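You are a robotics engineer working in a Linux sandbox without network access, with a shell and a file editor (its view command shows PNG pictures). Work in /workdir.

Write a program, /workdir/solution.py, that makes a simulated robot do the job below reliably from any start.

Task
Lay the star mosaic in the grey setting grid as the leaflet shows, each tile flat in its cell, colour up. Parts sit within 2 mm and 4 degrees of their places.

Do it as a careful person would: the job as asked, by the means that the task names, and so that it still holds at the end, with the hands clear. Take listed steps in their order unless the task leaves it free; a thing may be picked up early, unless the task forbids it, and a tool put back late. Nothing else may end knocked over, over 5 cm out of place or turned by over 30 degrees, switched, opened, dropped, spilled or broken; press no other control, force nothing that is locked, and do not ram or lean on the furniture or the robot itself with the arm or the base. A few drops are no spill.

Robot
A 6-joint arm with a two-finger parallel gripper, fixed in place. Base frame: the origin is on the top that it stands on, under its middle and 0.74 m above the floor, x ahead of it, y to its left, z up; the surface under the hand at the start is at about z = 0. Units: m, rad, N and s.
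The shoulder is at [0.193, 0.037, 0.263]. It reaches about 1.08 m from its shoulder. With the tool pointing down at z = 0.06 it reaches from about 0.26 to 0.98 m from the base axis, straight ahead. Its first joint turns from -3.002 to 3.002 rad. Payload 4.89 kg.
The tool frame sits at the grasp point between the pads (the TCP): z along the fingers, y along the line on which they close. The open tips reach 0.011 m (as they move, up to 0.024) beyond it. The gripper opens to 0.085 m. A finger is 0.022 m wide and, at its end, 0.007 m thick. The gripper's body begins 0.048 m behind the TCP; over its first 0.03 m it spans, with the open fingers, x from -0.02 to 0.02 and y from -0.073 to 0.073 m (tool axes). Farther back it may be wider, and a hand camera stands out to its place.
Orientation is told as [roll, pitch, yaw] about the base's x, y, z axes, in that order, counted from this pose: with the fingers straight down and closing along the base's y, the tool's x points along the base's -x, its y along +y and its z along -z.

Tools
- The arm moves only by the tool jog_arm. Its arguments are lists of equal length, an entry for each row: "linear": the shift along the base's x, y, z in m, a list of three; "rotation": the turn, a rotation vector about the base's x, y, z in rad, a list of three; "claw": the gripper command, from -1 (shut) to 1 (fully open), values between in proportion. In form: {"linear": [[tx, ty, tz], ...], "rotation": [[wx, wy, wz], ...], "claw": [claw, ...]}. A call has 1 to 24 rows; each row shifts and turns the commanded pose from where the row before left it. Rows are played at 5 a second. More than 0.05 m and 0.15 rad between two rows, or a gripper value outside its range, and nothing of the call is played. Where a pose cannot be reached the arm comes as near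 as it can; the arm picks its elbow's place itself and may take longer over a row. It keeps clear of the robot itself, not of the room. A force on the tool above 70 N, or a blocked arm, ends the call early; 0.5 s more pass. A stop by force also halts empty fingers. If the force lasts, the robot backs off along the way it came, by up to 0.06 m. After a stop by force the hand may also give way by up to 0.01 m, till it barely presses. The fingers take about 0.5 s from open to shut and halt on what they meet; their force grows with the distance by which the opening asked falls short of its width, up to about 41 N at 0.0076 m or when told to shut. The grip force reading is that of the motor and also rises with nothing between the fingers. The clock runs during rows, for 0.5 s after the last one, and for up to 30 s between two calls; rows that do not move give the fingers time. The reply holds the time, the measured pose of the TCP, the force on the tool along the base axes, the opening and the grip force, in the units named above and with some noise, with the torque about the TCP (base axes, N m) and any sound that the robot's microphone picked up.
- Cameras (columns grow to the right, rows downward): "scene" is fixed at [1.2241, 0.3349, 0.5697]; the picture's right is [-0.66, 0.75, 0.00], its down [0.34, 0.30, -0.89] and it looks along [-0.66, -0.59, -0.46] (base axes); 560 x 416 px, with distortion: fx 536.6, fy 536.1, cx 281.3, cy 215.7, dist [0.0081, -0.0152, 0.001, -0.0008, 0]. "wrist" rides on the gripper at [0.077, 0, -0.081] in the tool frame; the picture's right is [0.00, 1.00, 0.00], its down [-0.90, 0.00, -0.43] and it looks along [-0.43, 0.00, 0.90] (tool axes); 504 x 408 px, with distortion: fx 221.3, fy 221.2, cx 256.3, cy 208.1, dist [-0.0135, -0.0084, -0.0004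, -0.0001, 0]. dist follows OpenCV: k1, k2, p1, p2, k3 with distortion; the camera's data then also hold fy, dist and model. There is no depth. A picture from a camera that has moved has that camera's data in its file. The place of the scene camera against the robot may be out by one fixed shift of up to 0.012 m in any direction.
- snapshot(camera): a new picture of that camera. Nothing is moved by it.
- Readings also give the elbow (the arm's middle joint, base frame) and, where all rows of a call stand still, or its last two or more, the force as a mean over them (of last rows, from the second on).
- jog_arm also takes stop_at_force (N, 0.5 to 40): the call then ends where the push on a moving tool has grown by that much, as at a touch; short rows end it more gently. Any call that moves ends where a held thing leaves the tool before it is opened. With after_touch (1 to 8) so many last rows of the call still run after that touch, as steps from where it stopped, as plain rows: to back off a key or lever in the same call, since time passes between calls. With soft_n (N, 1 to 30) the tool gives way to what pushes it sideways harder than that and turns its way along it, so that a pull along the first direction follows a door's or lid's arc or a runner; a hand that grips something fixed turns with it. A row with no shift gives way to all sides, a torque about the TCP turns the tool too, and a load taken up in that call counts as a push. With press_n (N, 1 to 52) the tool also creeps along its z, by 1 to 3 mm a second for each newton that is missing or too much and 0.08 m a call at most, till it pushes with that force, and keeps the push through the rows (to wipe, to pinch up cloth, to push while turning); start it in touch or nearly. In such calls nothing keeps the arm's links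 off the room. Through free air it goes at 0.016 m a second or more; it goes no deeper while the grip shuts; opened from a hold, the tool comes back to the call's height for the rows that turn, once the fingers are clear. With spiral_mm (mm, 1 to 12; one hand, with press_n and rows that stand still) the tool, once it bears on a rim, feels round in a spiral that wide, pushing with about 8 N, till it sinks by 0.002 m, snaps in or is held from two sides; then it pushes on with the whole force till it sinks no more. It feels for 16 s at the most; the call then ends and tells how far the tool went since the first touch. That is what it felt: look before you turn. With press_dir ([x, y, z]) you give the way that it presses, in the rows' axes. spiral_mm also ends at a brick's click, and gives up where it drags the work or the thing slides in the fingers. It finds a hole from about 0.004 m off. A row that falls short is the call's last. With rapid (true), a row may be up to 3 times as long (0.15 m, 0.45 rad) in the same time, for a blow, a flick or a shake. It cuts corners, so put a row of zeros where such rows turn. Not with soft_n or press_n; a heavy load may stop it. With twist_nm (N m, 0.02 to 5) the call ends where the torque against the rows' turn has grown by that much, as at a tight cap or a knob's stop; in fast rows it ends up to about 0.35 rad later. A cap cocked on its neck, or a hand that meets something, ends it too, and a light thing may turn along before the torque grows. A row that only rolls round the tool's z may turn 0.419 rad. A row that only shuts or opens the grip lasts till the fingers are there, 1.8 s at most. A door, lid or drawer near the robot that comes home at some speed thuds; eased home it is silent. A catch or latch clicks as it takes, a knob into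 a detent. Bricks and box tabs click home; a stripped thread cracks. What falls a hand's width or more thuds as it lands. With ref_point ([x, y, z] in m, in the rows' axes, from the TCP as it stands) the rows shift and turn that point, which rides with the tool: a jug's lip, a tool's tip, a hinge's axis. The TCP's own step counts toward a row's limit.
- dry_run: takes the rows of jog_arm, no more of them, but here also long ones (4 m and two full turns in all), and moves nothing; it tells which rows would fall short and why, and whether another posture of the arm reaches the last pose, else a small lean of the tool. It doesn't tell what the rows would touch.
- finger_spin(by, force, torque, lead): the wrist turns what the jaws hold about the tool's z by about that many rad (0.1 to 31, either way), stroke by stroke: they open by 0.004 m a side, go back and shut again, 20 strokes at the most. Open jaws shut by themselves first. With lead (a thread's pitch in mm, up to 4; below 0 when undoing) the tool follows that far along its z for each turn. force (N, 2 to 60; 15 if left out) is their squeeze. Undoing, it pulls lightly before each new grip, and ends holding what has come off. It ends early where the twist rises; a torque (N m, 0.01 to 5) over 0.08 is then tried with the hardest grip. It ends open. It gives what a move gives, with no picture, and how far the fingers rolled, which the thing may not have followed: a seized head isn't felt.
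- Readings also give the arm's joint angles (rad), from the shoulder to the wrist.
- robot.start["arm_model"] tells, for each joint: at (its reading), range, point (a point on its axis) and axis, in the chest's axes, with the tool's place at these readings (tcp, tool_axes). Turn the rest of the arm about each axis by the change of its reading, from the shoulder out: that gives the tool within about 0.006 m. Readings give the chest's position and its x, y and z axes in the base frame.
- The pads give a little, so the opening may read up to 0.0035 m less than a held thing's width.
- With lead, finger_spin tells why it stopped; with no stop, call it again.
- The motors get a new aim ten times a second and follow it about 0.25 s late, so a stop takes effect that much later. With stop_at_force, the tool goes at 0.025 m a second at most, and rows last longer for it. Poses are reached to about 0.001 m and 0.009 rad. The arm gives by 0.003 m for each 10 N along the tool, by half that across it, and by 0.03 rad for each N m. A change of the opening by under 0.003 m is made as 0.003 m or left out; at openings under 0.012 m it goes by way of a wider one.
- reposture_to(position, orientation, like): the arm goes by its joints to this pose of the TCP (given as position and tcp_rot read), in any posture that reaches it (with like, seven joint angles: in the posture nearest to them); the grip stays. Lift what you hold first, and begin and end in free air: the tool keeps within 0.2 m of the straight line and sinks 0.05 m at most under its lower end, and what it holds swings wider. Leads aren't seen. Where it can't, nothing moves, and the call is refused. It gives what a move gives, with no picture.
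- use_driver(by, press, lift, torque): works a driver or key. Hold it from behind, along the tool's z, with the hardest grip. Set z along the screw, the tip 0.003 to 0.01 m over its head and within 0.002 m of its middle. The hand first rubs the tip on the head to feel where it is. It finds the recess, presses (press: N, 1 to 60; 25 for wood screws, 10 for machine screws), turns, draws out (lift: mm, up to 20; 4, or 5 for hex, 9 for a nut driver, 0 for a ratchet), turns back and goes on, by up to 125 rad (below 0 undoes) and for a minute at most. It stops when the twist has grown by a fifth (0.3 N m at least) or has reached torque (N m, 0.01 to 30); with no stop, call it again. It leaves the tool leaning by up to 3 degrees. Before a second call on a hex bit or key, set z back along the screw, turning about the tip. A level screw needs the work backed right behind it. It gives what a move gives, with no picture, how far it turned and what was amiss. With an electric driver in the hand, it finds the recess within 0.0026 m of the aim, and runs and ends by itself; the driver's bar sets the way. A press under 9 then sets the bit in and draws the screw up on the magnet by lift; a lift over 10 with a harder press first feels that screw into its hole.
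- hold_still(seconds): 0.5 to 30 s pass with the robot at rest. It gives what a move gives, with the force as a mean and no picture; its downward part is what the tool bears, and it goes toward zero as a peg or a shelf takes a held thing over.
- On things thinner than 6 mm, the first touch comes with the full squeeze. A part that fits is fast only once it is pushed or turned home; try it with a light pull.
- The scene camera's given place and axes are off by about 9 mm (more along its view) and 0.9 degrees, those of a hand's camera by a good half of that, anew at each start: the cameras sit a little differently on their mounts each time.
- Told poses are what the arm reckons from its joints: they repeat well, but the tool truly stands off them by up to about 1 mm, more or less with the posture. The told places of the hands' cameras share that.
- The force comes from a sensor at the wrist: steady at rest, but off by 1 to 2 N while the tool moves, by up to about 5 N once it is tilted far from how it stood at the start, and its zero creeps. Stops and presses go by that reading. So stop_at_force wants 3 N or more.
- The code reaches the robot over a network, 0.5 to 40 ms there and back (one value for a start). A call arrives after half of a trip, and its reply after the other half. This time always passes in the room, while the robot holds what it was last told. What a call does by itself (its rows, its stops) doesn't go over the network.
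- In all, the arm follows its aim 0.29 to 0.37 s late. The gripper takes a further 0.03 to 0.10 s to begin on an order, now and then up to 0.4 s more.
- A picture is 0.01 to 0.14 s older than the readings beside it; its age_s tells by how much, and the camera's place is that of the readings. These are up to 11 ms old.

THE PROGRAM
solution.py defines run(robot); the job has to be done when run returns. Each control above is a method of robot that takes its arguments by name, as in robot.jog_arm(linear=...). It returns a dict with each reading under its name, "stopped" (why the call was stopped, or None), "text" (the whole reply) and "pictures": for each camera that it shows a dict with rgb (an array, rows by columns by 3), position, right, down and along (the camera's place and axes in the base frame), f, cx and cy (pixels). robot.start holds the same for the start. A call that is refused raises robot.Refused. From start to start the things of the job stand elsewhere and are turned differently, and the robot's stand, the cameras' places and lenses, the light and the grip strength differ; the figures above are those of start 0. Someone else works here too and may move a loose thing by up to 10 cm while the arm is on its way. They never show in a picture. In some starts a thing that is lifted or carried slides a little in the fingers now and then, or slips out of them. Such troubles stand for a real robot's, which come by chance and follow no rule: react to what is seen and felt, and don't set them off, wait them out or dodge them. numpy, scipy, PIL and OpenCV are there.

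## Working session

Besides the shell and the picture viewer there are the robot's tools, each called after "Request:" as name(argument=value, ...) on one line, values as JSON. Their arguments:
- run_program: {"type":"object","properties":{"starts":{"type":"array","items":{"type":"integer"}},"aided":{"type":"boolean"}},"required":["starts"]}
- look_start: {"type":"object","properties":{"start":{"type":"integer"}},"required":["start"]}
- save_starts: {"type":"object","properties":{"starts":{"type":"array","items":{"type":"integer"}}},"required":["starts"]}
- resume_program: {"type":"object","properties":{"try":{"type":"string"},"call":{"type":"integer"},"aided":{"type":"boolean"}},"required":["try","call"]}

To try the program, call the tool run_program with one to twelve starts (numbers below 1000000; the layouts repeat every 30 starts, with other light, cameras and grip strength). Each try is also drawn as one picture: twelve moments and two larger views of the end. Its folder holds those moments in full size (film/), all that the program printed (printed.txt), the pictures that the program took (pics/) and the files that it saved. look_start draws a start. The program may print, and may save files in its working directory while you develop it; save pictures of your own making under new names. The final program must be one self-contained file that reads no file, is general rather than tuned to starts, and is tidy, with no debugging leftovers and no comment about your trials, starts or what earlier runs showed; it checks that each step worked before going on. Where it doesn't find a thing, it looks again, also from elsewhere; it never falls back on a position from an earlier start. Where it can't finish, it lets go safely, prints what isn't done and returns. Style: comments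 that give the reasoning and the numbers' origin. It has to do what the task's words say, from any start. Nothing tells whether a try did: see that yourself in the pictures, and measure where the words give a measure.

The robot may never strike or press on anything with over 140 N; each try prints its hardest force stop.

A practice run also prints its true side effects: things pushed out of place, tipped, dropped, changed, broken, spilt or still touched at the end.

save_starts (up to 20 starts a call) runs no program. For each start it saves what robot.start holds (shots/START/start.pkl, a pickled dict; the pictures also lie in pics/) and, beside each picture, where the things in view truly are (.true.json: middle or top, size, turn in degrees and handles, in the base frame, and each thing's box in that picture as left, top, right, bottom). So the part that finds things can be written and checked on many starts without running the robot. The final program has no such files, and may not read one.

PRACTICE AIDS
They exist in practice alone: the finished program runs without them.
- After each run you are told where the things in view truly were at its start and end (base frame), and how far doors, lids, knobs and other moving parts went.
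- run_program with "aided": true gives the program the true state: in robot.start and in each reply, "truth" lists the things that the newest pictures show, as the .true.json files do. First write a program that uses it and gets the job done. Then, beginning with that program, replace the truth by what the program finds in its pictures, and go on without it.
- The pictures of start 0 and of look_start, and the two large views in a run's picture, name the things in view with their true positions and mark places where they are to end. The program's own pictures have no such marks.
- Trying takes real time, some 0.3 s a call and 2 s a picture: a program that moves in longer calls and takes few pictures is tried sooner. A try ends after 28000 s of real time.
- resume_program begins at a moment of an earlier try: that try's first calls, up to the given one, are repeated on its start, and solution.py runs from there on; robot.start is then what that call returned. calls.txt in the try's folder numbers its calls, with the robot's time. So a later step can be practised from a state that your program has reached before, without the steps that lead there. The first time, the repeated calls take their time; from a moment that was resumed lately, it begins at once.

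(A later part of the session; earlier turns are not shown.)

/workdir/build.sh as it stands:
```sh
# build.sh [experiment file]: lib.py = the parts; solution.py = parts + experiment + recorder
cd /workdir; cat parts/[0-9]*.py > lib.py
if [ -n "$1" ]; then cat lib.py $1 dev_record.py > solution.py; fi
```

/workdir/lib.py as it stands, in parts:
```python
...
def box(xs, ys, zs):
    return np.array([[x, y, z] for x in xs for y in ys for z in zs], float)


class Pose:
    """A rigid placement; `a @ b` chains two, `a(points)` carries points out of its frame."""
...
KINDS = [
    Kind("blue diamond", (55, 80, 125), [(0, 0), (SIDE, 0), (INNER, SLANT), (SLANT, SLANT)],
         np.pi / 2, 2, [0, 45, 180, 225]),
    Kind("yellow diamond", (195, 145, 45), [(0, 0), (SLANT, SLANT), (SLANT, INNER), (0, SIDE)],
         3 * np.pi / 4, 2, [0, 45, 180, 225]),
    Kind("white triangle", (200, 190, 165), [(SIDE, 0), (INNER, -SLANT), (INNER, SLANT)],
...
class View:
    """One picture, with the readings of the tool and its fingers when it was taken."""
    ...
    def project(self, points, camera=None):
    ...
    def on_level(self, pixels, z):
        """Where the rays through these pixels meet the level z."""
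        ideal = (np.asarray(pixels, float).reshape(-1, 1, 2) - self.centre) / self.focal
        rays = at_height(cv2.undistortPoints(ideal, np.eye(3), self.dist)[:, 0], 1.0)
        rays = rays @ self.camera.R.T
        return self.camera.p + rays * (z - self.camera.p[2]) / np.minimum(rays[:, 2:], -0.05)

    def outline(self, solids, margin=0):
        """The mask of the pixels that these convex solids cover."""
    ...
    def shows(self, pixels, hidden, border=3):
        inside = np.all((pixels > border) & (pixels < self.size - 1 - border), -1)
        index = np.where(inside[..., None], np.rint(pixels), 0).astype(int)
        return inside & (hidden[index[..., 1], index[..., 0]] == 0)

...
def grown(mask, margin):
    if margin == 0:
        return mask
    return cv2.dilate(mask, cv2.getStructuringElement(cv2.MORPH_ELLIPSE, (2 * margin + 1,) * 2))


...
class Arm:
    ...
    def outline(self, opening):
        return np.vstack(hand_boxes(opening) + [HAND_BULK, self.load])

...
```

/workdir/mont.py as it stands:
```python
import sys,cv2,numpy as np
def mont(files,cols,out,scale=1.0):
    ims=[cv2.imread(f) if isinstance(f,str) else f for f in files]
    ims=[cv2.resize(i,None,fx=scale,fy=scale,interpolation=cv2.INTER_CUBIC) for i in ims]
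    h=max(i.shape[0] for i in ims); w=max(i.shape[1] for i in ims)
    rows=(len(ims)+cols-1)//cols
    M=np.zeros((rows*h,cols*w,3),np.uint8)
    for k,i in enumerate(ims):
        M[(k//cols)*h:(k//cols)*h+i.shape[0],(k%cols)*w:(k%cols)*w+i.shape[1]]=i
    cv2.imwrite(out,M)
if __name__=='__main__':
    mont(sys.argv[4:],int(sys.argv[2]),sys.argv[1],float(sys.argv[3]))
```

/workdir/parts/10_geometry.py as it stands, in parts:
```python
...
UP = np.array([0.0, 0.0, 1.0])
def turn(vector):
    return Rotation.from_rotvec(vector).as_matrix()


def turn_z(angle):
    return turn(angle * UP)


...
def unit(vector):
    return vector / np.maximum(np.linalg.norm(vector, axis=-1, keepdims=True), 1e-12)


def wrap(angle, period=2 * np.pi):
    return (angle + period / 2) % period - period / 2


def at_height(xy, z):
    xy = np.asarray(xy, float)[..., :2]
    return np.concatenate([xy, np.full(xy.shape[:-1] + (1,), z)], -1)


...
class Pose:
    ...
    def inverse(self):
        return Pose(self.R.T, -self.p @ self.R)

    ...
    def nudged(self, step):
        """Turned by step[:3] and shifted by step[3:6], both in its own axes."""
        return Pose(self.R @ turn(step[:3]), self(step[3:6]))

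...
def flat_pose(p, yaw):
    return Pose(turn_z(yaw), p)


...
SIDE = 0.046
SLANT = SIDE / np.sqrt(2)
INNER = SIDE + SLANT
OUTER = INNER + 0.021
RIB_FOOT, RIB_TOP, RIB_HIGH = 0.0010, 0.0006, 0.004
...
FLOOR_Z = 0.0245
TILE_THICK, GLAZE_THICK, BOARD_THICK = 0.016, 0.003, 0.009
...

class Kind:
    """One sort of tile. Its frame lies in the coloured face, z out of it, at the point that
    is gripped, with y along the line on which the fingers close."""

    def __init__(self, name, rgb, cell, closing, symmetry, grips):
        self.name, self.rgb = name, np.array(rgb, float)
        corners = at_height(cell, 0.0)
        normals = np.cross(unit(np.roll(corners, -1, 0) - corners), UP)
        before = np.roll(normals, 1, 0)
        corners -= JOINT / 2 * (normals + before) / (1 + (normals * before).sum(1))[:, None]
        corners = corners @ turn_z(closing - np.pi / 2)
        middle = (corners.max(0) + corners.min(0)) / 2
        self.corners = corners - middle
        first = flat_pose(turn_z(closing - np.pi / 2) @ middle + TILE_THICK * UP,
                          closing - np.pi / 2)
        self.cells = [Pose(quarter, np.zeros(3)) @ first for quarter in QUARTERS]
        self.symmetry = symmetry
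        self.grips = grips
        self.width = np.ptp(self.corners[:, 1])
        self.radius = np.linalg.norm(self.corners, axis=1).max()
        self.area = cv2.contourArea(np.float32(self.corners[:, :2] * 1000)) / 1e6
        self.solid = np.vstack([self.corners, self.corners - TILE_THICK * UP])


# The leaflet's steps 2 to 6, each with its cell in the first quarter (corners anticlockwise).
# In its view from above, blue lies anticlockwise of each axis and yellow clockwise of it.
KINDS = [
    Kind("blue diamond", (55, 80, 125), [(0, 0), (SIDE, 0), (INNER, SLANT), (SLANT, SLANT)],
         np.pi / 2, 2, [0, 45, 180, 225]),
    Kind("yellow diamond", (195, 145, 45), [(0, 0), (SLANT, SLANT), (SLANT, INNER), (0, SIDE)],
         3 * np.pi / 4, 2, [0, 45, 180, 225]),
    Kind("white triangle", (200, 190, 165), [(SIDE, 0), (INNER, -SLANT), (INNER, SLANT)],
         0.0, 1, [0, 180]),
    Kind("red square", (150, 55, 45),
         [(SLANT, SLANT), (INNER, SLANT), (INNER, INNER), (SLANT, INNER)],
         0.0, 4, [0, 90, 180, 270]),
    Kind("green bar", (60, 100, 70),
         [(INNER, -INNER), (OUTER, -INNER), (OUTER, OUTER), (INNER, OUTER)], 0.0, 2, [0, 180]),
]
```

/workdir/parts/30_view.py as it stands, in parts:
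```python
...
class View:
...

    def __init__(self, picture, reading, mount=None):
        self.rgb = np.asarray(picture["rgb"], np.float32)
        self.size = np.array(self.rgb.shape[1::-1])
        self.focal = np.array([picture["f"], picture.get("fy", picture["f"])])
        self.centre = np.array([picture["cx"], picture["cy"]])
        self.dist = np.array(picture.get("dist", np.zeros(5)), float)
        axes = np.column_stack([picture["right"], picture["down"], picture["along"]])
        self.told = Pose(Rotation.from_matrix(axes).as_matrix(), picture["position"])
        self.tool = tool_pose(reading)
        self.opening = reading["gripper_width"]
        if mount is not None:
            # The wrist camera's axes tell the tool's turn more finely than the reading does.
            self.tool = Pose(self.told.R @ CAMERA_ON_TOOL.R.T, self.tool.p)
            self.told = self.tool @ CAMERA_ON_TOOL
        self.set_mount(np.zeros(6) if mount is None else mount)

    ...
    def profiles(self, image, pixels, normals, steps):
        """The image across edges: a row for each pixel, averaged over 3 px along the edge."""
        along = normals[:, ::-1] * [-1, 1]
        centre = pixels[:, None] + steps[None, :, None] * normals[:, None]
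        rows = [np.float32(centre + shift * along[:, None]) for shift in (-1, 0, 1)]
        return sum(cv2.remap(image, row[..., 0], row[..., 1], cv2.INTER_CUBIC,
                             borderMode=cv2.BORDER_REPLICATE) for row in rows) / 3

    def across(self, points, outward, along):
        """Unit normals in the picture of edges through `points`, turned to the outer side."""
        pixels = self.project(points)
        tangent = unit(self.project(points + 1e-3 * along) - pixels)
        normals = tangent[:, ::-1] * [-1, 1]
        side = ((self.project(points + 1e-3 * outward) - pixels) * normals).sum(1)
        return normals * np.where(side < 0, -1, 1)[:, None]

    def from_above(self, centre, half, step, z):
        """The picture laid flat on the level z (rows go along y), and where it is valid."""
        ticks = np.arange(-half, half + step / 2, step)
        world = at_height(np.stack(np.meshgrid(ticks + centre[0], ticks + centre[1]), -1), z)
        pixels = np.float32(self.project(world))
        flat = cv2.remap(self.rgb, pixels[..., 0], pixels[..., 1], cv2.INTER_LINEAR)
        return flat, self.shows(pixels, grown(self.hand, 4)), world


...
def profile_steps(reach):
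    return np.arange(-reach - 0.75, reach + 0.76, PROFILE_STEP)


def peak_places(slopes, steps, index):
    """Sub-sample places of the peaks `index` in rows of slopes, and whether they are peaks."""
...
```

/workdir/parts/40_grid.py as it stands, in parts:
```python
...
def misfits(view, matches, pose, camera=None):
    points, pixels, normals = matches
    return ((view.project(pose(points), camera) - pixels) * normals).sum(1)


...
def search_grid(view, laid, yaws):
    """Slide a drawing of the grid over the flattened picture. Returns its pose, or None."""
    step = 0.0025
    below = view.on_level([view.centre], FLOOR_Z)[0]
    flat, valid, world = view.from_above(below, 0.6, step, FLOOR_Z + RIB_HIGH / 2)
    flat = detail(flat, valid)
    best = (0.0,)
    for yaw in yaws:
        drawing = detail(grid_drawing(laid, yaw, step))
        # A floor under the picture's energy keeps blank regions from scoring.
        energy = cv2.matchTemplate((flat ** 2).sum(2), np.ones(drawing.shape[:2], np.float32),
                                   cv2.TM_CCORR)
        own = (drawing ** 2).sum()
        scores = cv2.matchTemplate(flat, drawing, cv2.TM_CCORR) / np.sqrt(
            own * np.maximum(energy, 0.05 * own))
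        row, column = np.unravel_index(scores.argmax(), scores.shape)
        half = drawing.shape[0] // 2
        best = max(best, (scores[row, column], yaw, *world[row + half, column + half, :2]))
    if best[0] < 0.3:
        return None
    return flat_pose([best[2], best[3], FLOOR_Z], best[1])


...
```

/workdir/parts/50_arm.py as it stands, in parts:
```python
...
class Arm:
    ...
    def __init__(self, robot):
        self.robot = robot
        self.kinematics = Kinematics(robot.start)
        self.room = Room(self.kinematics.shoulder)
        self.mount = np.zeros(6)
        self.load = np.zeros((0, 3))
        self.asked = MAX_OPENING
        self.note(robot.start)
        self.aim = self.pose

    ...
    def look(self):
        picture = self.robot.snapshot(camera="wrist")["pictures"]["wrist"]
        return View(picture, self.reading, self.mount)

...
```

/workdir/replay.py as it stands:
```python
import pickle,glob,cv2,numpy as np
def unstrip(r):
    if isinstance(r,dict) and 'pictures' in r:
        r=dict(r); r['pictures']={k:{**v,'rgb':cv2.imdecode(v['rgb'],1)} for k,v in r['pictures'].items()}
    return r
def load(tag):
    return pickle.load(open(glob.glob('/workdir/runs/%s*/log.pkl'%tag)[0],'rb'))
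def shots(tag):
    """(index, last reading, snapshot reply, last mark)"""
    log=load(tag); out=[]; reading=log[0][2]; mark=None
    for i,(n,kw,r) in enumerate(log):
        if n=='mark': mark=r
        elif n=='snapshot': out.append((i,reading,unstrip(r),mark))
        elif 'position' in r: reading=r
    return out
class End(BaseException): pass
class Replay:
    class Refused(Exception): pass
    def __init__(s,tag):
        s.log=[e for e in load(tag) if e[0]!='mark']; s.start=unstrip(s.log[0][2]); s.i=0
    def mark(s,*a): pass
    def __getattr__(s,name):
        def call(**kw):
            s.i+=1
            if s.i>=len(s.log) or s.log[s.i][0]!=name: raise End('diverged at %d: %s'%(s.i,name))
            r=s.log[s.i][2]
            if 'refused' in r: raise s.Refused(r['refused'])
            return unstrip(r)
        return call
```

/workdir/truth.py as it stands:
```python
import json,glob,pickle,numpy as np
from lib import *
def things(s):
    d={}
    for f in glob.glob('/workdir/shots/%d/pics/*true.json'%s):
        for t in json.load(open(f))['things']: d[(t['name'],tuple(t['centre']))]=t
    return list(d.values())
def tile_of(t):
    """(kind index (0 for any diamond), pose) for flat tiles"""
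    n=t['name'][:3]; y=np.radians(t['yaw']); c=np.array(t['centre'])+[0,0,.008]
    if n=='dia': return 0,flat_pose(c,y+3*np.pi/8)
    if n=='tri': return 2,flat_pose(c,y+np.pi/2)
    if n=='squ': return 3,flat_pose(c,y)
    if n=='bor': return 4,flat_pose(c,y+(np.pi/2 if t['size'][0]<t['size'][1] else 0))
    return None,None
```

```bash
cd /workdir && cat > /tmp/c.py <<'E'
import sys; sys.path.insert(0,'/workdir')
from truth import *
import collections
C=collections.defaultdict(list)
for s in range(30):
    st=pickle.load(open('shots/%d/start.pkl'%s,'rb')); im=st['pictures']['wrist']['rgb'].astype(float)
    V=View(st['pictures']['wrist'],st,np.zeros(6)); hand=grown(V.hand,10)
    for t in json.load(open('shots/%d/pics/000_wrist.true.json'%s))['things']:
        if 'box' not in t: continue
        k,P=tile_of(t); l,tp,r,b=t['box']
        if k is None:
            if hand[tp:b,l:r].mean()<.1 and tp>0 and b<407 and l>0 and r<503:
                px=im[tp:b,l:r][(b-tp)//4:-(b-tp)//4,(r-l)//4:-(r-l)//4].reshape(-1,3); C['floor'].append(np.median(px[px.sum(1)>np.median(px.sum(1))],0))
            continue
        if t['tilt']>2 or hand[tp:b,l:r].any() or min(l,tp)<1 or r>502 or b>406: continue
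        c=np.array([(l+r)/2,(tp+b)/2])+V.project(P.p)-V.project(P.p-[0,0,.008]); u,v=np.rint(c).astype(int)
        col=im[v-1:v+2,u-1:u+2].reshape(-1,3).mean(0)
        if k==0 and col[0]>col[2]: k=1
        C[KINDS[k].name].append(col)
        ring=np.r_[im[tp-3,l:r],im[min(b+3,407),l:r],im[tp:b,l-3],im[tp:b,min(r+3,503)]]; C['board' if P.p[2]>.02 else 'table'].append(np.median(ring,0))
for k,v in C.items():
    v=np.array(v); S=v.sum(1); f=lambda x:np.round(np.percentile(x,[0,5,50,95,100]),2)
    print('%-15s'%k,len(v),'mean',np.round(f(S/3)),'R-G',f((v[:,0]-v[:,1])/S),'G-B',f((v[:,1]-v[:,2])/S))
E
python3 /tmp/c.py; python3 mont.py v/a.png 6 0.5 $(for s in 1 2 3 4 5 6 7 8 9 10 11 12 13 14 15 16 17 18 19 20 21 22 23 24; do echo shots/$s/pics/000_wrist.png; done)
```

```text
blue diamond    63 mean [ 80.  81. 106. 134. 142.] R-G [-0.11 -0.1  -0.07 -0.04 -0.01] G-B [-0.17 -0.15 -0.11 -0.06 -0.03]
board           184 mean [ 51.  71. 110. 137. 155.] R-G [-0.01  0.02  0.07  0.1   0.13] G-B [0.01 0.05 0.09 0.13 0.14]
yellow diamond  61 mean [ 75. 112. 144. 177. 183.] R-G [0.01 0.06 0.11 0.14 0.14] G-B [0.02 0.19 0.23 0.25 0.26]
red square      36 mean [ 69.  78. 107. 163. 177.] R-G [0.13 0.15 0.25 0.3  0.31] G-B [0.02 0.03 0.05 0.07 0.08]
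floor           10 mean [111. 118. 145. 162. 165.] R-G [-0.02 -0.02  0.01  0.03  0.03] G-B [0.01 0.02 0.03 0.06 0.07]
white triangle  42 mean [129. 147. 192. 244. 248.] R-G [-0.03 -0.02  0.01  0.04  0.05] G-B [0.   0.   0.04 0.08 0.08]
table           19 mean [71. 71. 80. 90. 99.] R-G [0.05 0.05 0.09 0.13 0.13] G-B [0.03 0.05 0.07 0.11 0.12]
green bar       1 mean [86. 86. 86. 86. 86.] R-G [-0.11 -0.11 -0.11 -0.11 -0.11] G-B [0.06 0.06 0.06 0.06 0.06]/tmp/c.py:12: RuntimeWarning: Mean of empty slice.
  if hand[tp:b,l:r].mean()<.1 and tp>0 and b<407 and l>0 and r<503:
numpy/_core/_methods.py:144: RuntimeWarning: invalid value encountered in scalar divide
  ret = ret.dtype.type(ret / rcount)
```

View /workdir/v/a.png

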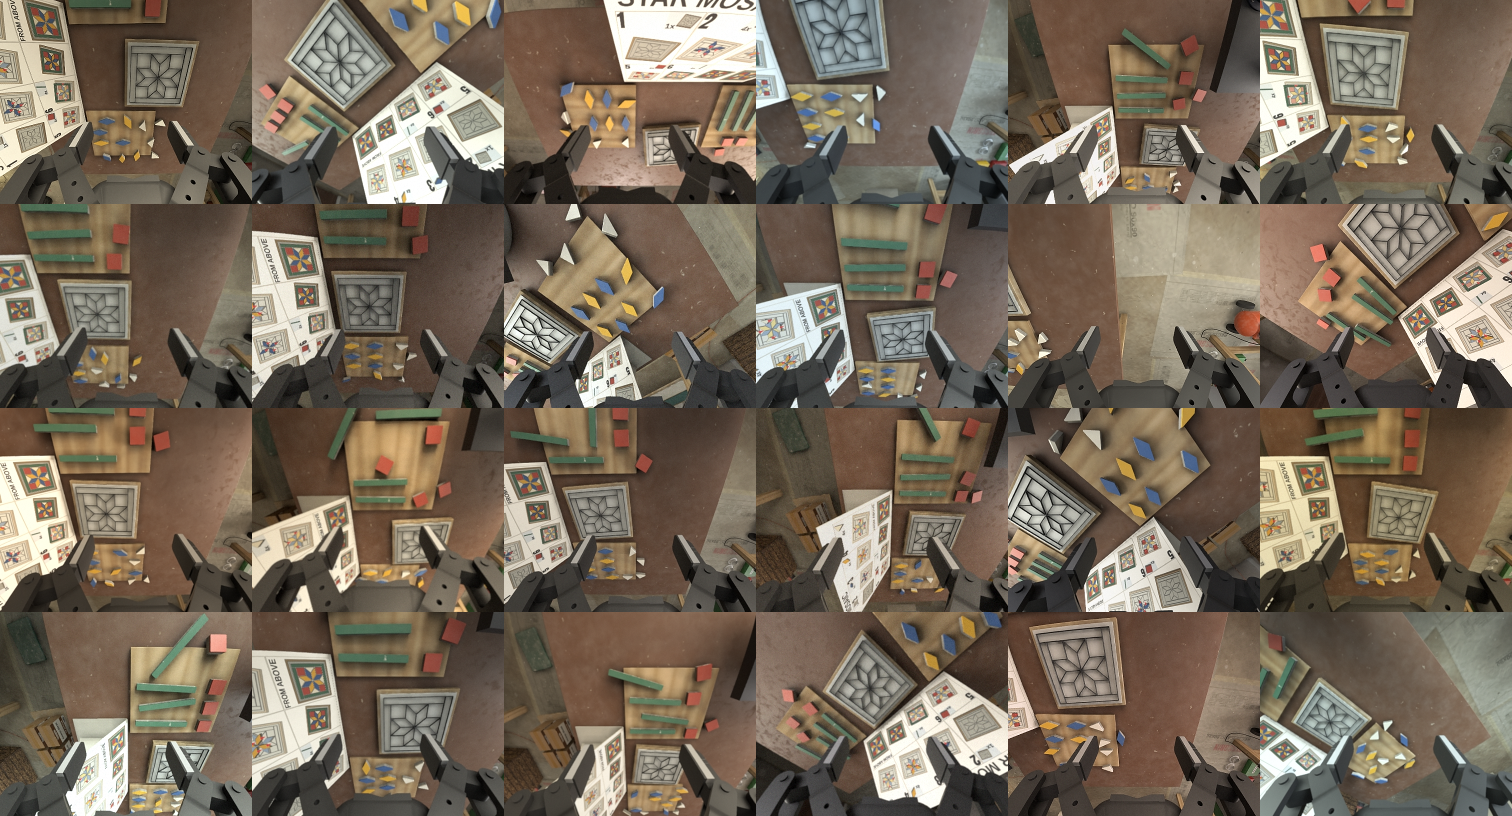

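```bash
cd /workdir && python3 - <<'E'
from replay import *
from lib import *
log=load('010'); m=[r for n,kw,r in log if n=='mark' and r[0]=='calibrated'][0]; mount=m[1]; grid=Pose(m[2],m[3])
for i,rd,sn,mk in shots('010'):
    if mk[0] in('cal','survey','hover'):
        V=View(sn['pictures']['wrist'],rd,mount); px=V.project(grid(np.array([c.p*[1,1,0] for c in KINDS[3].cells]))); ok=V.shows(px,V.hand)
        if ok.any(): u,v=np.rint(px[ok]).astype(int).T; c=cv2.blur(V.rgb,(5,5))[v,u].mean(0); print(mk[0],np.round(c),np.round(c/c.mean(),3),end=' | ')
E
```

```text
survey [130. 126. 112.] [1.058 1.028 0.913] | survey [153. 149. 133.] [1.057 1.026 0.917] | survey [137. 133. 118.] [1.058 1.028 0.914] | cal [143. 139. 123.] [1.059 1.028 0.914] | cal [150. 146. 130.] [1.059 1.027 0.914] | cal [139. 135. 120.] [1.059 1.028 0.914] | cal [136. 132. 118.] [1.059 1.028 0.913] | cal [140. 136. 121.] [1.059 1.027 0.914] | cal [136. 132. 117.] [1.058 1.027 0.915] | cal [146. 142. 126.] [1.06  1.027 0.913] | cal [150. 145. 129.] [1.059 1.027 0.914] | hover [145. 140. 125.] [1.059 1.029 0.913] | hover [144. 140. 124.] [1.059 1.028 0.913] | hover [107. 103.  91.] [1.063 1.029 0.909] | hover [135. 131. 116.] [1.06  1.029 0.912] | hover [138. 134. 119.] [1.06  1.029 0.911] | 
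```

```bash
cd /workdir && python3 - <<'E'
p='parts/10_geometry.py'; s=open(p).read()
s=s.replace('''    is gripped, with y along the line on which the fingers close."""

    def __init__(self, name, rgb, cell, closing, symmetry, grips):
        self.name, self.rgb = name, np.array(rgb, float)
''','''    is gripped, with y along the line on which the fingers close. `tint` weighs red, green
    and blue so that greys give 0 and its colour gives about 1 more than wood or table."""

    def __init__(self, name, rgb, tint, cell, closing, symmetry, grips):
        self.name, self.rgb = name, np.array(rgb, float)
        self.tint = None if tint is None else np.array(tint, np.float32)
''')
s=s.replace('''        self.area = cv2.contourArea(np.float32(self.corners[:, :2] * 1000)) / 1e6
        self.solid = np.vstack([self.corners, self.corners - TILE_THICK * UP])
''','''        self.solid = np.vstack([self.corners, self.corners - TILE_THICK * UP])
        self.rim, self.outward, self.sides = rim_of(self.corners, 0.004, 0.004)
''')
s=s.replace('''class Kind:''','''def rim_of(corners, spacing, spare):
    """Points along a polygon's sides, `spare` short of the corners, each with its outward
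    direction and the number of its side."""
    rows = []
    for side, (start, end) in enumerate(zip(corners, np.roll(corners, -1, 0))):
        length, along = np.linalg.norm(end - start), unit(end - start)
        count = int(np.clip(length / spacing, 4, 16))
        rows += [(start + way * along, np.cross(along, UP), side)
                 for way in np.linspace(spare, length - spare, count)]
    return [np.array(column) for column in zip(*rows)]


class Kind:''')
i=s.index('KINDS = [')
s=s[:i]+'''KINDS = [
    Kind("blue diamond", (55, 80, 125), (0, -7, 7),
         [(0, 0), (SIDE, 0), (INNER, SLANT), (SLANT, SLANT)], np.pi / 2, 2, [0, 45, 180, 225]),
    Kind("yellow diamond", (195, 145, 45), (0, 8, -8),
         [(0, 0), (SLANT, SLANT), (SLANT, INNER), (0, SIDE)], 3 * np.pi / 4, 2, [0, 45, 180, 225]),
    Kind("white triangle", (200, 190, 165), None,
         [(SIDE, 0), (INNER, -SLANT), (INNER, SLANT)], 0.0, 1, [0, 180]),
    Kind("red square", (150, 55, 45), (5, -10, 5),
         [(SLANT, SLANT), (INNER, SLANT), (INNER, INNER), (SLANT, INNER)], 0.0, 4,
         [0, 90, 180, 270]),
    Kind("green bar", (60, 100, 70), (-6, 9, -3),
         [(INNER, -INNER), (OUTER, -INNER), (OUTER, OUTER), (INNER, OUTER)], 0.0, 2, [0, 180]),
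]
'''
open(p,'w').write(s)

p='parts/30_view.py'; s=open(p).read()
s=s.replace('''    def __init__(self, picture, reading, mount=None):
        self.rgb = np.asarray(picture["rgb"], np.float32)''','''    def __init__(self, picture, reading, mount=None, gains=1.0):
        self.rgb = np.float32(picture["rgb"] * gains)''')
s=s.replace('''    def from_above(self, centre, half, step, z):
        """The picture laid flat on the level z (rows go along y), and where it is valid."""''','''    def likeness(self, kind):
        """How much each pixel looks like this kind of tile: by its hue, which shadows leave
        alone, or for white by its weakest channel on a ratio scale."""
        if kind.tint is None:
            return 1.5 * np.log(self.rgb.min(2) + 20)
        return self.rgb @ kind.tint / (self.rgb.sum(2) + 25)

    def from_above(self, image, hidden, centre, half, step, z):
        """An image laid flat on the level z (rows go along y), where it is valid, and the
        place of each of its points."""''')
s=s.replace('''        flat = cv2.remap(self.rgb, pixels[..., 0], pixels[..., 1], cv2.INTER_LINEAR)
        return flat, self.shows(pixels, grown(self.hand, 4)), world''','''        flat = cv2.remap(image, pixels[..., 0], pixels[..., 1], cv2.INTER_LINEAR)
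        return flat, self.shows(pixels, grown(hidden, 4)), world''')
open(p,'w').write(s)
p='parts/40_grid.py'; s=open(p).read()
s=s.replace("view.from_above(below, 0.6, step, FLOOR_Z + RIB_HIGH / 2)","view.from_above(view.rgb, view.hand, below, 0.6, step,\n                                         FLOOR_Z + RIB_HIGH / 2)")
s+='''

def white_balance(views, grid):
    """Gains for red, green and blue that make the floor of the empty grid a neutral grey."""
    spots = grid(np.array([cell.p * [1, 1, 0] for kind in KINDS for cell in kind.cells]))
    shares = []
    for view in views:
        pixels = view.project(spots)
        columns, rows = np.rint(pixels[view.shows(pixels, grown(view.hand, 8))]).astype(int).T
        colours = cv2.blur(view.rgb, (5, 5))[rows, columns]
        shares.append(colours / colours.mean(1, keepdims=True))
    return 1 / np.median(np.vstack(shares), 0)
'''
open(p,'w').write(s)
p='parts/50_arm.py'; s=open(p).read()
s=s.replace("self.mount = np.zeros(6)\n","self.mount, self.gains = np.zeros(6), np.ones(3)\n").replace("View(picture, self.reading, self.mount)","View(picture, self.reading, self.mount, self.gains)")
open(p,'w').write(s)
E
cat > parts/45_tiles.py <<'E'


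# ---------------------------------------------------------------- finding tiles
def contrasts(views, maps, turns, places, inner, outer):
    """For many poses of a flat shape: by how much the maps (0 to 1) are higher at its points
    `inner` than at its points `outer`. What is not seen counts as one half."""
    points = np.vstack([inner, outer]) @ turns.transpose(0, 2, 1) + places[:, None]
    total = 0
    for view, values in zip(views, maps):
        pixels = np.float32(view.project(points))
        seen = cv2.remap(values, pixels[..., 0], pixels[..., 1], cv2.INTER_LINEAR,
                         borderValue=0.5)
        facing = ((view.camera.p - places) * turns[:, :, 2]).sum(1) > 0
        total = total + facing * (seen[:, :len(inner)].mean(1) - seen[:, len(inner):].mean(1))
    return total / len(views)


def climb(score, guesses, spread, rounds=9):
    """Random search: scatter ever more closely round the best guesses so far."""
    random = np.random.default_rng(0)
    scores = score(guesses)
    for turn_number in range(rounds):
        kept = np.argsort(-scores)[:max(3, 24 - 3 * turn_number)]
        fresh = guesses[random.choice(kept, 240)]
        fresh = fresh + random.normal(size=fresh.shape) * spread * 0.75 ** turn_number
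        guesses, scores = np.vstack([guesses[kept], fresh]), np.r_[scores[kept], score(fresh)]
    return guesses[scores.argmax()], scores.max()


def tile_spots(view, kind, hidden, centre, half):
    """Places within `half` of `centre` that stand out in this kind's colour, the clearest
    first, each with the likeness of its surroundings and its own."""
    step = 0.0025
    flat, valid, world = view.from_above(view.likeness(kind), hidden, centre, half, step, 0.022)
    flat = cv2.GaussianBlur(flat, (0, 0), 1.2)
    # An opening with a 60 mm disc wipes out every tile and leaves boards, table and leaflet.
    disc = cv2.getStructuringElement(cv2.MORPH_ELLIPSE, (25, 25))
    ground = cv2.dilate(cv2.erode(np.where(valid, flat, flat.max()), disc), disc)
    raised = valid & (flat - ground > 0.3)
    if kind.tint is not None:
        raised &= flat > (1.05 if kind.name.startswith("yellow") else 0.2)
    raised &= flat - ground > 0.5 * cv2.dilate(raised * (flat - ground), np.ones((7, 7)))
    depth = cv2.GaussianBlur(cv2.distanceTransform(np.uint8(raised), cv2.DIST_L2, 5), (0, 0), 1)
    rows, columns = np.nonzero((depth >= cv2.dilate(depth, np.ones((9, 9)))) & (depth > 1.6))
    spots = [(world[at], ground[at], flat[at]) for at in zip(rows, columns)]
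    return sorted(spots, key=lambda spot: spot[1] - spot[2])


def guess_tile(views, hiddens, kind, spot, tilts):
    """The pose, within a few millimetres, that best covers the coloured patch at `spot` in
    the first view, and its score from 0 to 1. It starts from flat and from `tilts` (rad)."""
    point, low, high = spot
    maps = []
    for view, hidden in zip(views, hiddens):
        level = np.clip((view.likeness(kind) - low) / (high - low) * 2.5 - 0.9, 0, 1)
        maps.append(np.float32(np.where(hidden > 0, 0.5, level)))
    ray = (views[0].camera.p - point) / (views[0].camera.p[2] - point[2])
    inner = np.vstack([kind.rim - 0.002 * kind.outward, 0.5 * kind.rim[::2]])
    outer = kind.rim + 0.003 * kind.outward

    def poses(x):
        """From yaw, tilt about two axes, shift in the face and height of the lowest corner."""
        turns = (Rotation.from_rotvec(x[:, :1] * UP)
                 * Rotation.from_rotvec(at_height(x[:, 1:3], 0))).as_matrix()
        places = point + (turns @ at_height(x[:, 3:5], 0)[..., None])[..., 0]
        z = np.clip(x[:, 5], 0, 0.042) - (turns[:, 2] @ kind.solid.T).min(1)
        return turns, places + (z - places[:, 2])[:, None] * ray

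    random, count = np.random.default_rng(0), 500 * (1 + len(tilts))
    tilt = random.choice(np.r_[0.0, tilts], count)
    heading = random.uniform(0, 2 * np.pi, count)
    guesses = np.column_stack([
        random.uniform(0, 2 * np.pi, count), tilt * np.cos(heading), tilt * np.sin(heading),
        random.uniform(-1, 1, (count, 2)) * [kind.radius - 0.015, 0.005],
        random.choice([0.0, BOARD_THICK], count)])
    lean = 0.15 if len(tilts) else 0.0
    spread = np.array([0.006 / kind.radius, lean, lean * 0.035 / kind.radius,
                       kind.radius / 8, 0.003, 0.005])
    best, score = climb(lambda x: contrasts(views, maps, *poses(x), inner, outer),
                        guesses, spread)
    turns, places = poses(best[None])
    return Pose(turns[0], places[0]), score


def tile_matches(view, kind, pose, hidden, reach):
    """Seek the outline of the coloured glaze within `reach` px of where the pose puts it.
    Returns (model points, pixels found, normals), their errors in px and the number sought."""
    outward = kind.outward @ pose.R.T
    # On a side that faces the camera the glaze runs down a little before the grey begins.
    near = ((view.camera.p - pose(kind.rim)) * outward).sum(1) > 0
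    points = kind.rim - np.outer(near * GLAZE_THICK, UP)
    pixels = view.project(pose(points))
    normals = view.across(pose(points), outward, np.cross(outward, pose.R[:, 2]))
    sought = view.shows(pixels, hidden) & view.shows(pixels + 1.5 * normals, hidden)
    points, pixels, normals, near = (a[sought] for a in (points, pixels, normals, near))
    if len(points) == 0:
        return (points, pixels, normals), np.zeros(0), 0
    steps = profile_steps(reach)
    rgb = view.profiles(view.rgb, pixels, normals, steps)
    inside = view.profiles(view.rgb, pixels, normals, np.array([-reach - 1.5]))[:, 0]
    if kind.tint is None:
        change = rgb[:, :-4] - rgb[:, 4:]
        slopes = np.linalg.norm(change, axis=2) / (inside.sum(1)[:, None] + 25) * 5
        # The face is even, so its edge is the first clear change on the way out.
        clear = slopes > np.maximum(0.1, 0.3 * slopes.max(1, keepdims=True))
        index = (clear[:, :-1] & (slopes[:, :-1] > slopes[:, 1:])).argmax(1)
    else:
        # Against the background, colours mix in proportion. Toward the tile's own side the
        # shading changes as well, which dividing by the brightness takes out.
        light = np.where(near[:, None], rgb.sum(2), inside.sum(1)[:, None]) + 25
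        tinted = rgb @ kind.tint / light
        slopes = tinted[:, :-4] - tinted[:, 4:]
        index = slopes.argmax(1)
    place, height, is_peak = peak_places(slopes, steps, index)
    found = is_peak & (height > 0.08)
    matches = points[found], (pixels + place[:, None] * normals)[found], normals[found]
    return matches, np.where(near, 0.6, 0.3)[found], len(points)


def refine_tile(views, hiddens, kind, pose, spread, reaches=(4, 2.5, 1.5)):
    """Fit the tile's outline in all views, held to `pose` within `spread` (its three turns
    and three shifts). Returns the pose and, for each side, the share of it that then fits."""
    prior, step = pose, np.zeros(6)
    for reach in reaches:
        found = [tile_matches(view, kind, pose, hidden, reach)
                 for view, hidden in zip(views, hiddens)]

        def residuals(x):
            trial = prior.nudged(x * spread)
            off = np.concatenate([misfits(view, matches, trial) / np.maximum(errors, reach / 4)
                                  for view, (matches, errors, _) in zip(views, found)])
            # Stray points count less and less. Neighbouring points share their errors,
            # so four of them weigh as one against the prior.
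            return np.r_[np.sign(off) * np.sqrt(np.log1p(off ** 2)) / 2, x]

        step = least_squares(residuals, step, max_nfev=15).x
        pose = prior.nudged(step * spread)
    fitting = sum((np.abs(misfits(view, matches, pose)) < 2.5 * errors).sum()
                  for view, (matches, errors, _) in zip(views, found))
    return pose, fitting / max(12, sum(sought for *_, sought in found))


# ---------------------------------------------------------------- finding the leaflet
# An A3 sheet that leans back by 30 degrees. Its frame lies in the middle of its foot, with
# y up the sheet and z out of its face.
LEAFLET = np.array([(-0.21, 0, 0), (0.21, 0, 0), (0.21, 0.297, 0), (-0.21, 0.297, 0)])
LEAFLET_LEAN = turn([np.pi / 3, 0, 0])


def find_leaflet(views, grid):
    """The pose of the white sheet that stands beside the grid, and its score from 0 to 1."""
    maps = []
    for view in views:
        # Closing fills in the print; the paper is the brightest broad thing in any picture.
        light = cv2.morphologyEx(view.rgb.min(2), cv2.MORPH_CLOSE, np.ones((7, 7)))
        level = np.clip((light - 110) / 60, 0, 1)
        maps.append(np.float32(np.where(grown(view.hand, 5) > 0, 0.5, level)))
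    rim, outward, _ = rim_of(LEAFLET, 0.02, 0.02)

    def poses(x):
        turns = Rotation.from_rotvec(x[:, 2:] * UP).as_matrix() @ LEAFLET_LEAN
        return turns, at_height(x[:, :2], 0)

    guesses = np.array([[*(grid.p + away * turn_z(bearing)[:, 1])[:2], bearing + skew]
                        for bearing in np.radians(np.arange(0, 360, 5))
                        for away in (0.16, 0.2, 0.24, 0.28, 0.32) for skew in (-0.3, 0, 0.3)])
    inner = np.vstack([rim - 0.012 * outward, rim - 0.04 * outward])
    best, score = climb(lambda x: contrasts(views, maps, *poses(x), inner, rim + 0.015 * outward),
                        guesses, np.array([0.02, 0.02, 0.08]))
    turns, places = poses(best[None])
    return Pose(turns[0], places[0]), score
E
sh build.sh; cat > t_leaf.py <<'E'
from truth import *
from mont import mont
import time
ims=[]
for s in range(30):
    st=pickle.load(open('shots/%d/start.pkl'%s,'rb'))
    V=[View(st['pictures']['wrist'],st,np.zeros(6)),View(st['pictures']['scene'],st)]
    g=[t for t in things(s) if t['name'].startswith('mos')][0]; G=flat_pose(g['centre'],np.radians(g['yaw']))
    L,sc=find_leaflet(V,G); loc=G.inverse()(L.p)
    print(s,'%.2f'%sc,np.round(G.p[:2],2),np.round(loc[:2],2),round(np.degrees(wrap(np.arctan2(L.R[1,0],L.R[0,0])-np.radians(g['yaw']),np.pi/2))),round(np.degrees(np.arctan2(L.R[1,0],L.R[0,0]))),end=' | ')
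    im=np.uint8(V[1].rgb[...,::-1]).copy(); cv2.polylines(im,[np.int32(V[1].project(L(LEAFLET)))],True,(255,0,255),3); ims.append(im)
mont(ims,6,'v/a.png',.42)
E
python3 t_leaf.py
```

```text
0 0.40 [ 0.48 -0.34] [-0.01  0.2 ] -2 179 | 1 0.55 [ 0.51 -0.14] [ 0.31 -0.01] 4 -178 | 2 0.52 [0.37 0.09] [-0.02  0.21] 3 -45 | 3 0.41 [ 0.41 -0.44] [0.02 0.3 ] -6 90 | 4 0.53 [ 0.46 -0.26] [-0.22  0.05] -8 179 | 5 0.57 [ 0.45 -0.3 ] [ 0.24 -0.02] 4 179 | 6 0.43 [ 0.49 -0.37] [-0.01  0.17] 4 179 | 7 0.47 [ 0.49 -0.34] [0.03 0.21] -3 177 | 8 0.33 [ 0.45 -0.39] [0.03 0.16] -6 174 | 9 0.52 [0.36 0.08] [-0.01  0.22] 2 -44 | 10 0.47 [ 0.5  -0.32] [0.04 0.21] -7 -179 | 11 0.33 [ 0.51 -0.33] [0.06 0.26] -6 177 | 12 0.59 [0.38 0.08] [-0.01  0.21] 5 -43 | 13 0.39 [ 0.49 -0.38] [0.02 0.22] 0 178 | 14 0.49 [ 0.51 -0.26] [-0.03 -0.28] -3 -180 | 15 0.38 [ 0.5  -0.37] [0.03 0.17] -8 176 | 16 0.56 [ 0.46 -0.3 ] [-0.01  0.19] 3 -180 | 17 0.43 [0.35 0.05] [-0.27 -0.05] 3 -42 | 18 0.59 [ 0.5  -0.25] [0.23 0.02] 9 -179 | 19 0.64 [ 0.41 -0.33] [0.01 0.21] 3 -180 | 20 0.53 [ 0.4 -0.3] [-0.02 -0.24] -3 179 | 21 0.52 [ 0.51 -0.38] [-0.01  0.16] 5 -179 | 22 0.44 [0.5  0.06] [ 0.   -0.13] -2 -43 | 23 0.45 [ 0.5  -0.32] [0.02 0.22] -3 -179 | 24 0.31 [0.54 0.04] [0.07 0.24] -4 -137 | 25 0.72 [ 0.51 -0.32] [0.01 0.22] -1 -180 | 26 0.45 [ 0.33 -0.1 ] [0.02 0.27] -13 -96 | 27 0.42 [ 0.4  -0.34] [0.02 0.2 ] -4 -179 | 28 0.51 [0.54 0.01] [0.01 0.18] 2 -136 | 29 0.66 [ 0.4 -0.1] [-0.03 -0.18] 0 -134 | 
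```

View /workdir/v/a.png

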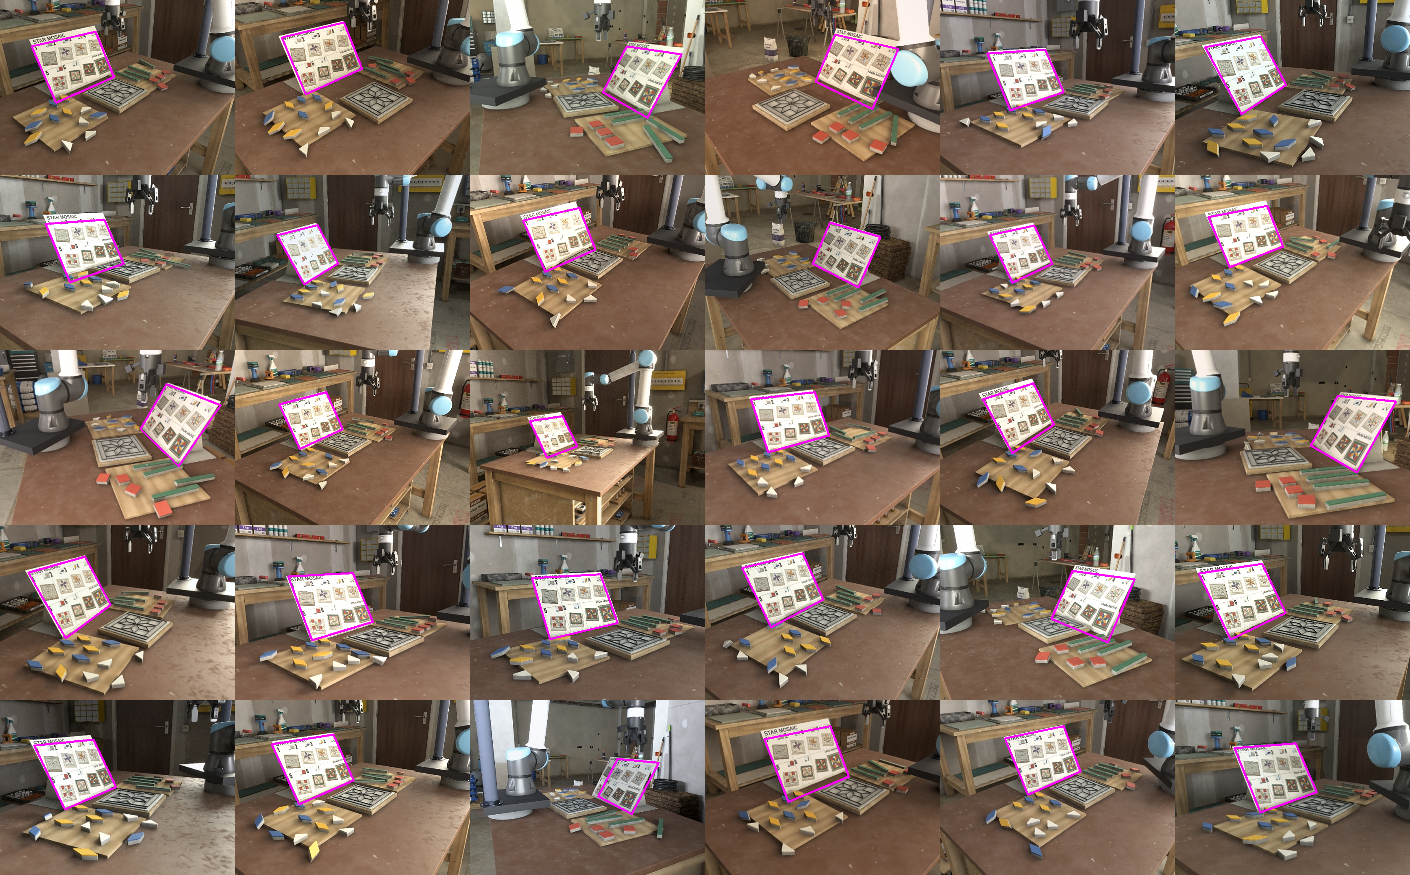

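```bash
cd /workdir && cat > t_tile.py <<'E'
from truth import *
from replay import *
from mont import mont
import time
log=load('010'); m=[r for n,kw,r in log if n=='mark' and r[0]=='calibrated'][0]; mount=m[1]; grid=Pose(m[2],m[3])
S=shots('010')
gains=white_balance([View(sn['pictures']['wrist'],rd,mount) for i,rd,sn,mk in S if mk[0]=='cal'],grid)
ims=[]
T=things(0)
for i,rd,sn,mk in [s for s in S if s[3][0]=='survey'][:3]+[s for s in S if s[3][0]=='pre'][1::3]:
    V=View(sn['pictures']['wrist'],rd,mount,gains); im=np.uint8(np.clip(V.rgb[...,::-1],0,255)).copy(); im=cv2.resize(im,None,fx=2,fy=2)
    t0=time.time(); far=mk[0]=='survey'; out=[]
    hid=grown(V.hand,2)|V.outline([box((.26,.72),(-.54,),(0,)).tolist() and np.vstack([box((.26, .72), (-.53, -.8), (0,)), box((.26, .72), (-.68,), (.27,))])])
    for k,kind in enumerate(KINDS):
        for spot in tile_spots(V,kind,hid,V.on_level([V.centre],.02)[0],.5 if far else .15):
            P,sc=guess_tile([V],[hid],kind,spot,[] if far else [.3,.6])
            Q,sh=refine_tile([V],[hid],kind,P,np.array([.01,.01,.1,.004,.004,.004]) if far else np.array([.2,.2,.1,.004,.004,.006]))
            col=(0,255,0) if sc>.6 and sh>.6 else (255,0,255)
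            px=V.project(Q(kind.corners))*2+.5; cv2.polylines(im,[np.int32(px*8)],True,col,1,cv2.LINE_AA,3); cv2.putText(im,'%d %.2f %.2f'%(k,sc,sh),tuple(np.int32(px.max(0))),0,.4,col)
            if not far and sc>.5:
                c=Q([0,0,-.008]); t=min(T,key=lambda t:np.linalg.norm(c-t['centre'])); out.append('%d %s t%.1f/%d'%(k,np.round((c-t['centre'])*1000,1),np.degrees(Q.tilt),t['tilt']))
    print('%.1fs'%(time.time()-t0),out); ims.append(im[:640])
mont([ims[0],ims[1],ims[3],ims[4]],2,'v/a.png',.85)
E
python3 t_tile.py
```

```text
11.6s []
5.1s []
14.0s []
2.9s ['0 [-5.4 -9.8 13.8] t39.6/0', '0 [-0.1  0.6  1.3] t2.2/0', '1 [0.3 0.6 1.3] t7.9/0', '1 [ 0.1 -0.9 -1. ] t7.8/0', '1 [-2.8 -0.6  1. ] t19.3/0', '2 [-6.6  4.  -7.2] t0.9/0', '2 [28.1 16.8 -5.6] t13.9/0', '2 [-91.2 -38.5   1.4] t28.2/0', '2 [-84.2 -40.4   8.2] t31.0/0', '2 [-82.2 -43.6  10.3] t31.2/0', '2 [-92.7 -37.4   0.4] t28.7/0', '2 [ -4.5 -23.4  26.7] t42.4/0', '2 [-84.2 -43.8   8.4] t33.0/0', '2 [-9.5 36.   4. ] t32.2/0', '2 [-83.3  55.8   8. ] t27.3/0', '2 [32.1 -8.6 35.6] t43.7/0', '2 [-14.8 -13.4  -1.1] t15.9/0', '2 [-11.1  -4.8   7.1] t33.8/0', '2 [-12.4  -6.9  32.9] t22.9/0', '2 [-11.   32.5   5.4] t10.2/0', '2 [-28.6 -48.3  39.6] t47.0/0', '2 [34.2 30.4  2. ] t20.0/0', '2 [-3.6 60.8 16.5] t15.1/0', '2 [-13.2 -40.   13.5] t32.9/0', '3 [-6.7 -5.  12.9] t55.9/0', '3 [ 8.5  8.2 23.9] t55.9/0']
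2.4s ['2 [47.  18.5 16.3] t34.8/0', '2 [-30.2 -43.   24.5] t45.9/0', '2 [ -22.9 -109.     6.3] t46.8/0', '2 [-24.1  22.6  10. ] t12.1/0', '2 [27.2 63.3 18.1] t41.6/0', '2 [-27.7 -63.7  11.8] t22.0/0', '2 [ -16.3 -101.3   27.5] t52.3/0', '2 [  5.9 -40.9  15.1] t49.1/0', '2 [-1.2 -7.5 23.4] t58.0/0', '2 [-35.   18.1   1.1] t18.0/0', '2 [-43.8  15.7   4.1] t30.8/0', '3 [0.  0.1 0.3] t2.5/0', '3 [-0.4 -0.1  0.6] t0.6/0', '3 [-1.  -0.4 -0.6] t0.3/0', '3 [24.9 67.2 -4.6] t11.5/0', '4 [ -0.7 -93.    7.3] t28.4/0', '4 [   5.6 -146.8    3.6] t7.3/0', '4 [   6.4 -146.     5.1] t8.5/0', '4 [   6.5 -145.8    5.3] t8.8/0', '4 [ 3.400e+00 -1.229e+02 -1.000e-01] t1.3/0', '4 [  10.8 -131.4   13. ] t16.4/0', '4 [   2.3 -123.3   -3.6] t8.7/0']
```

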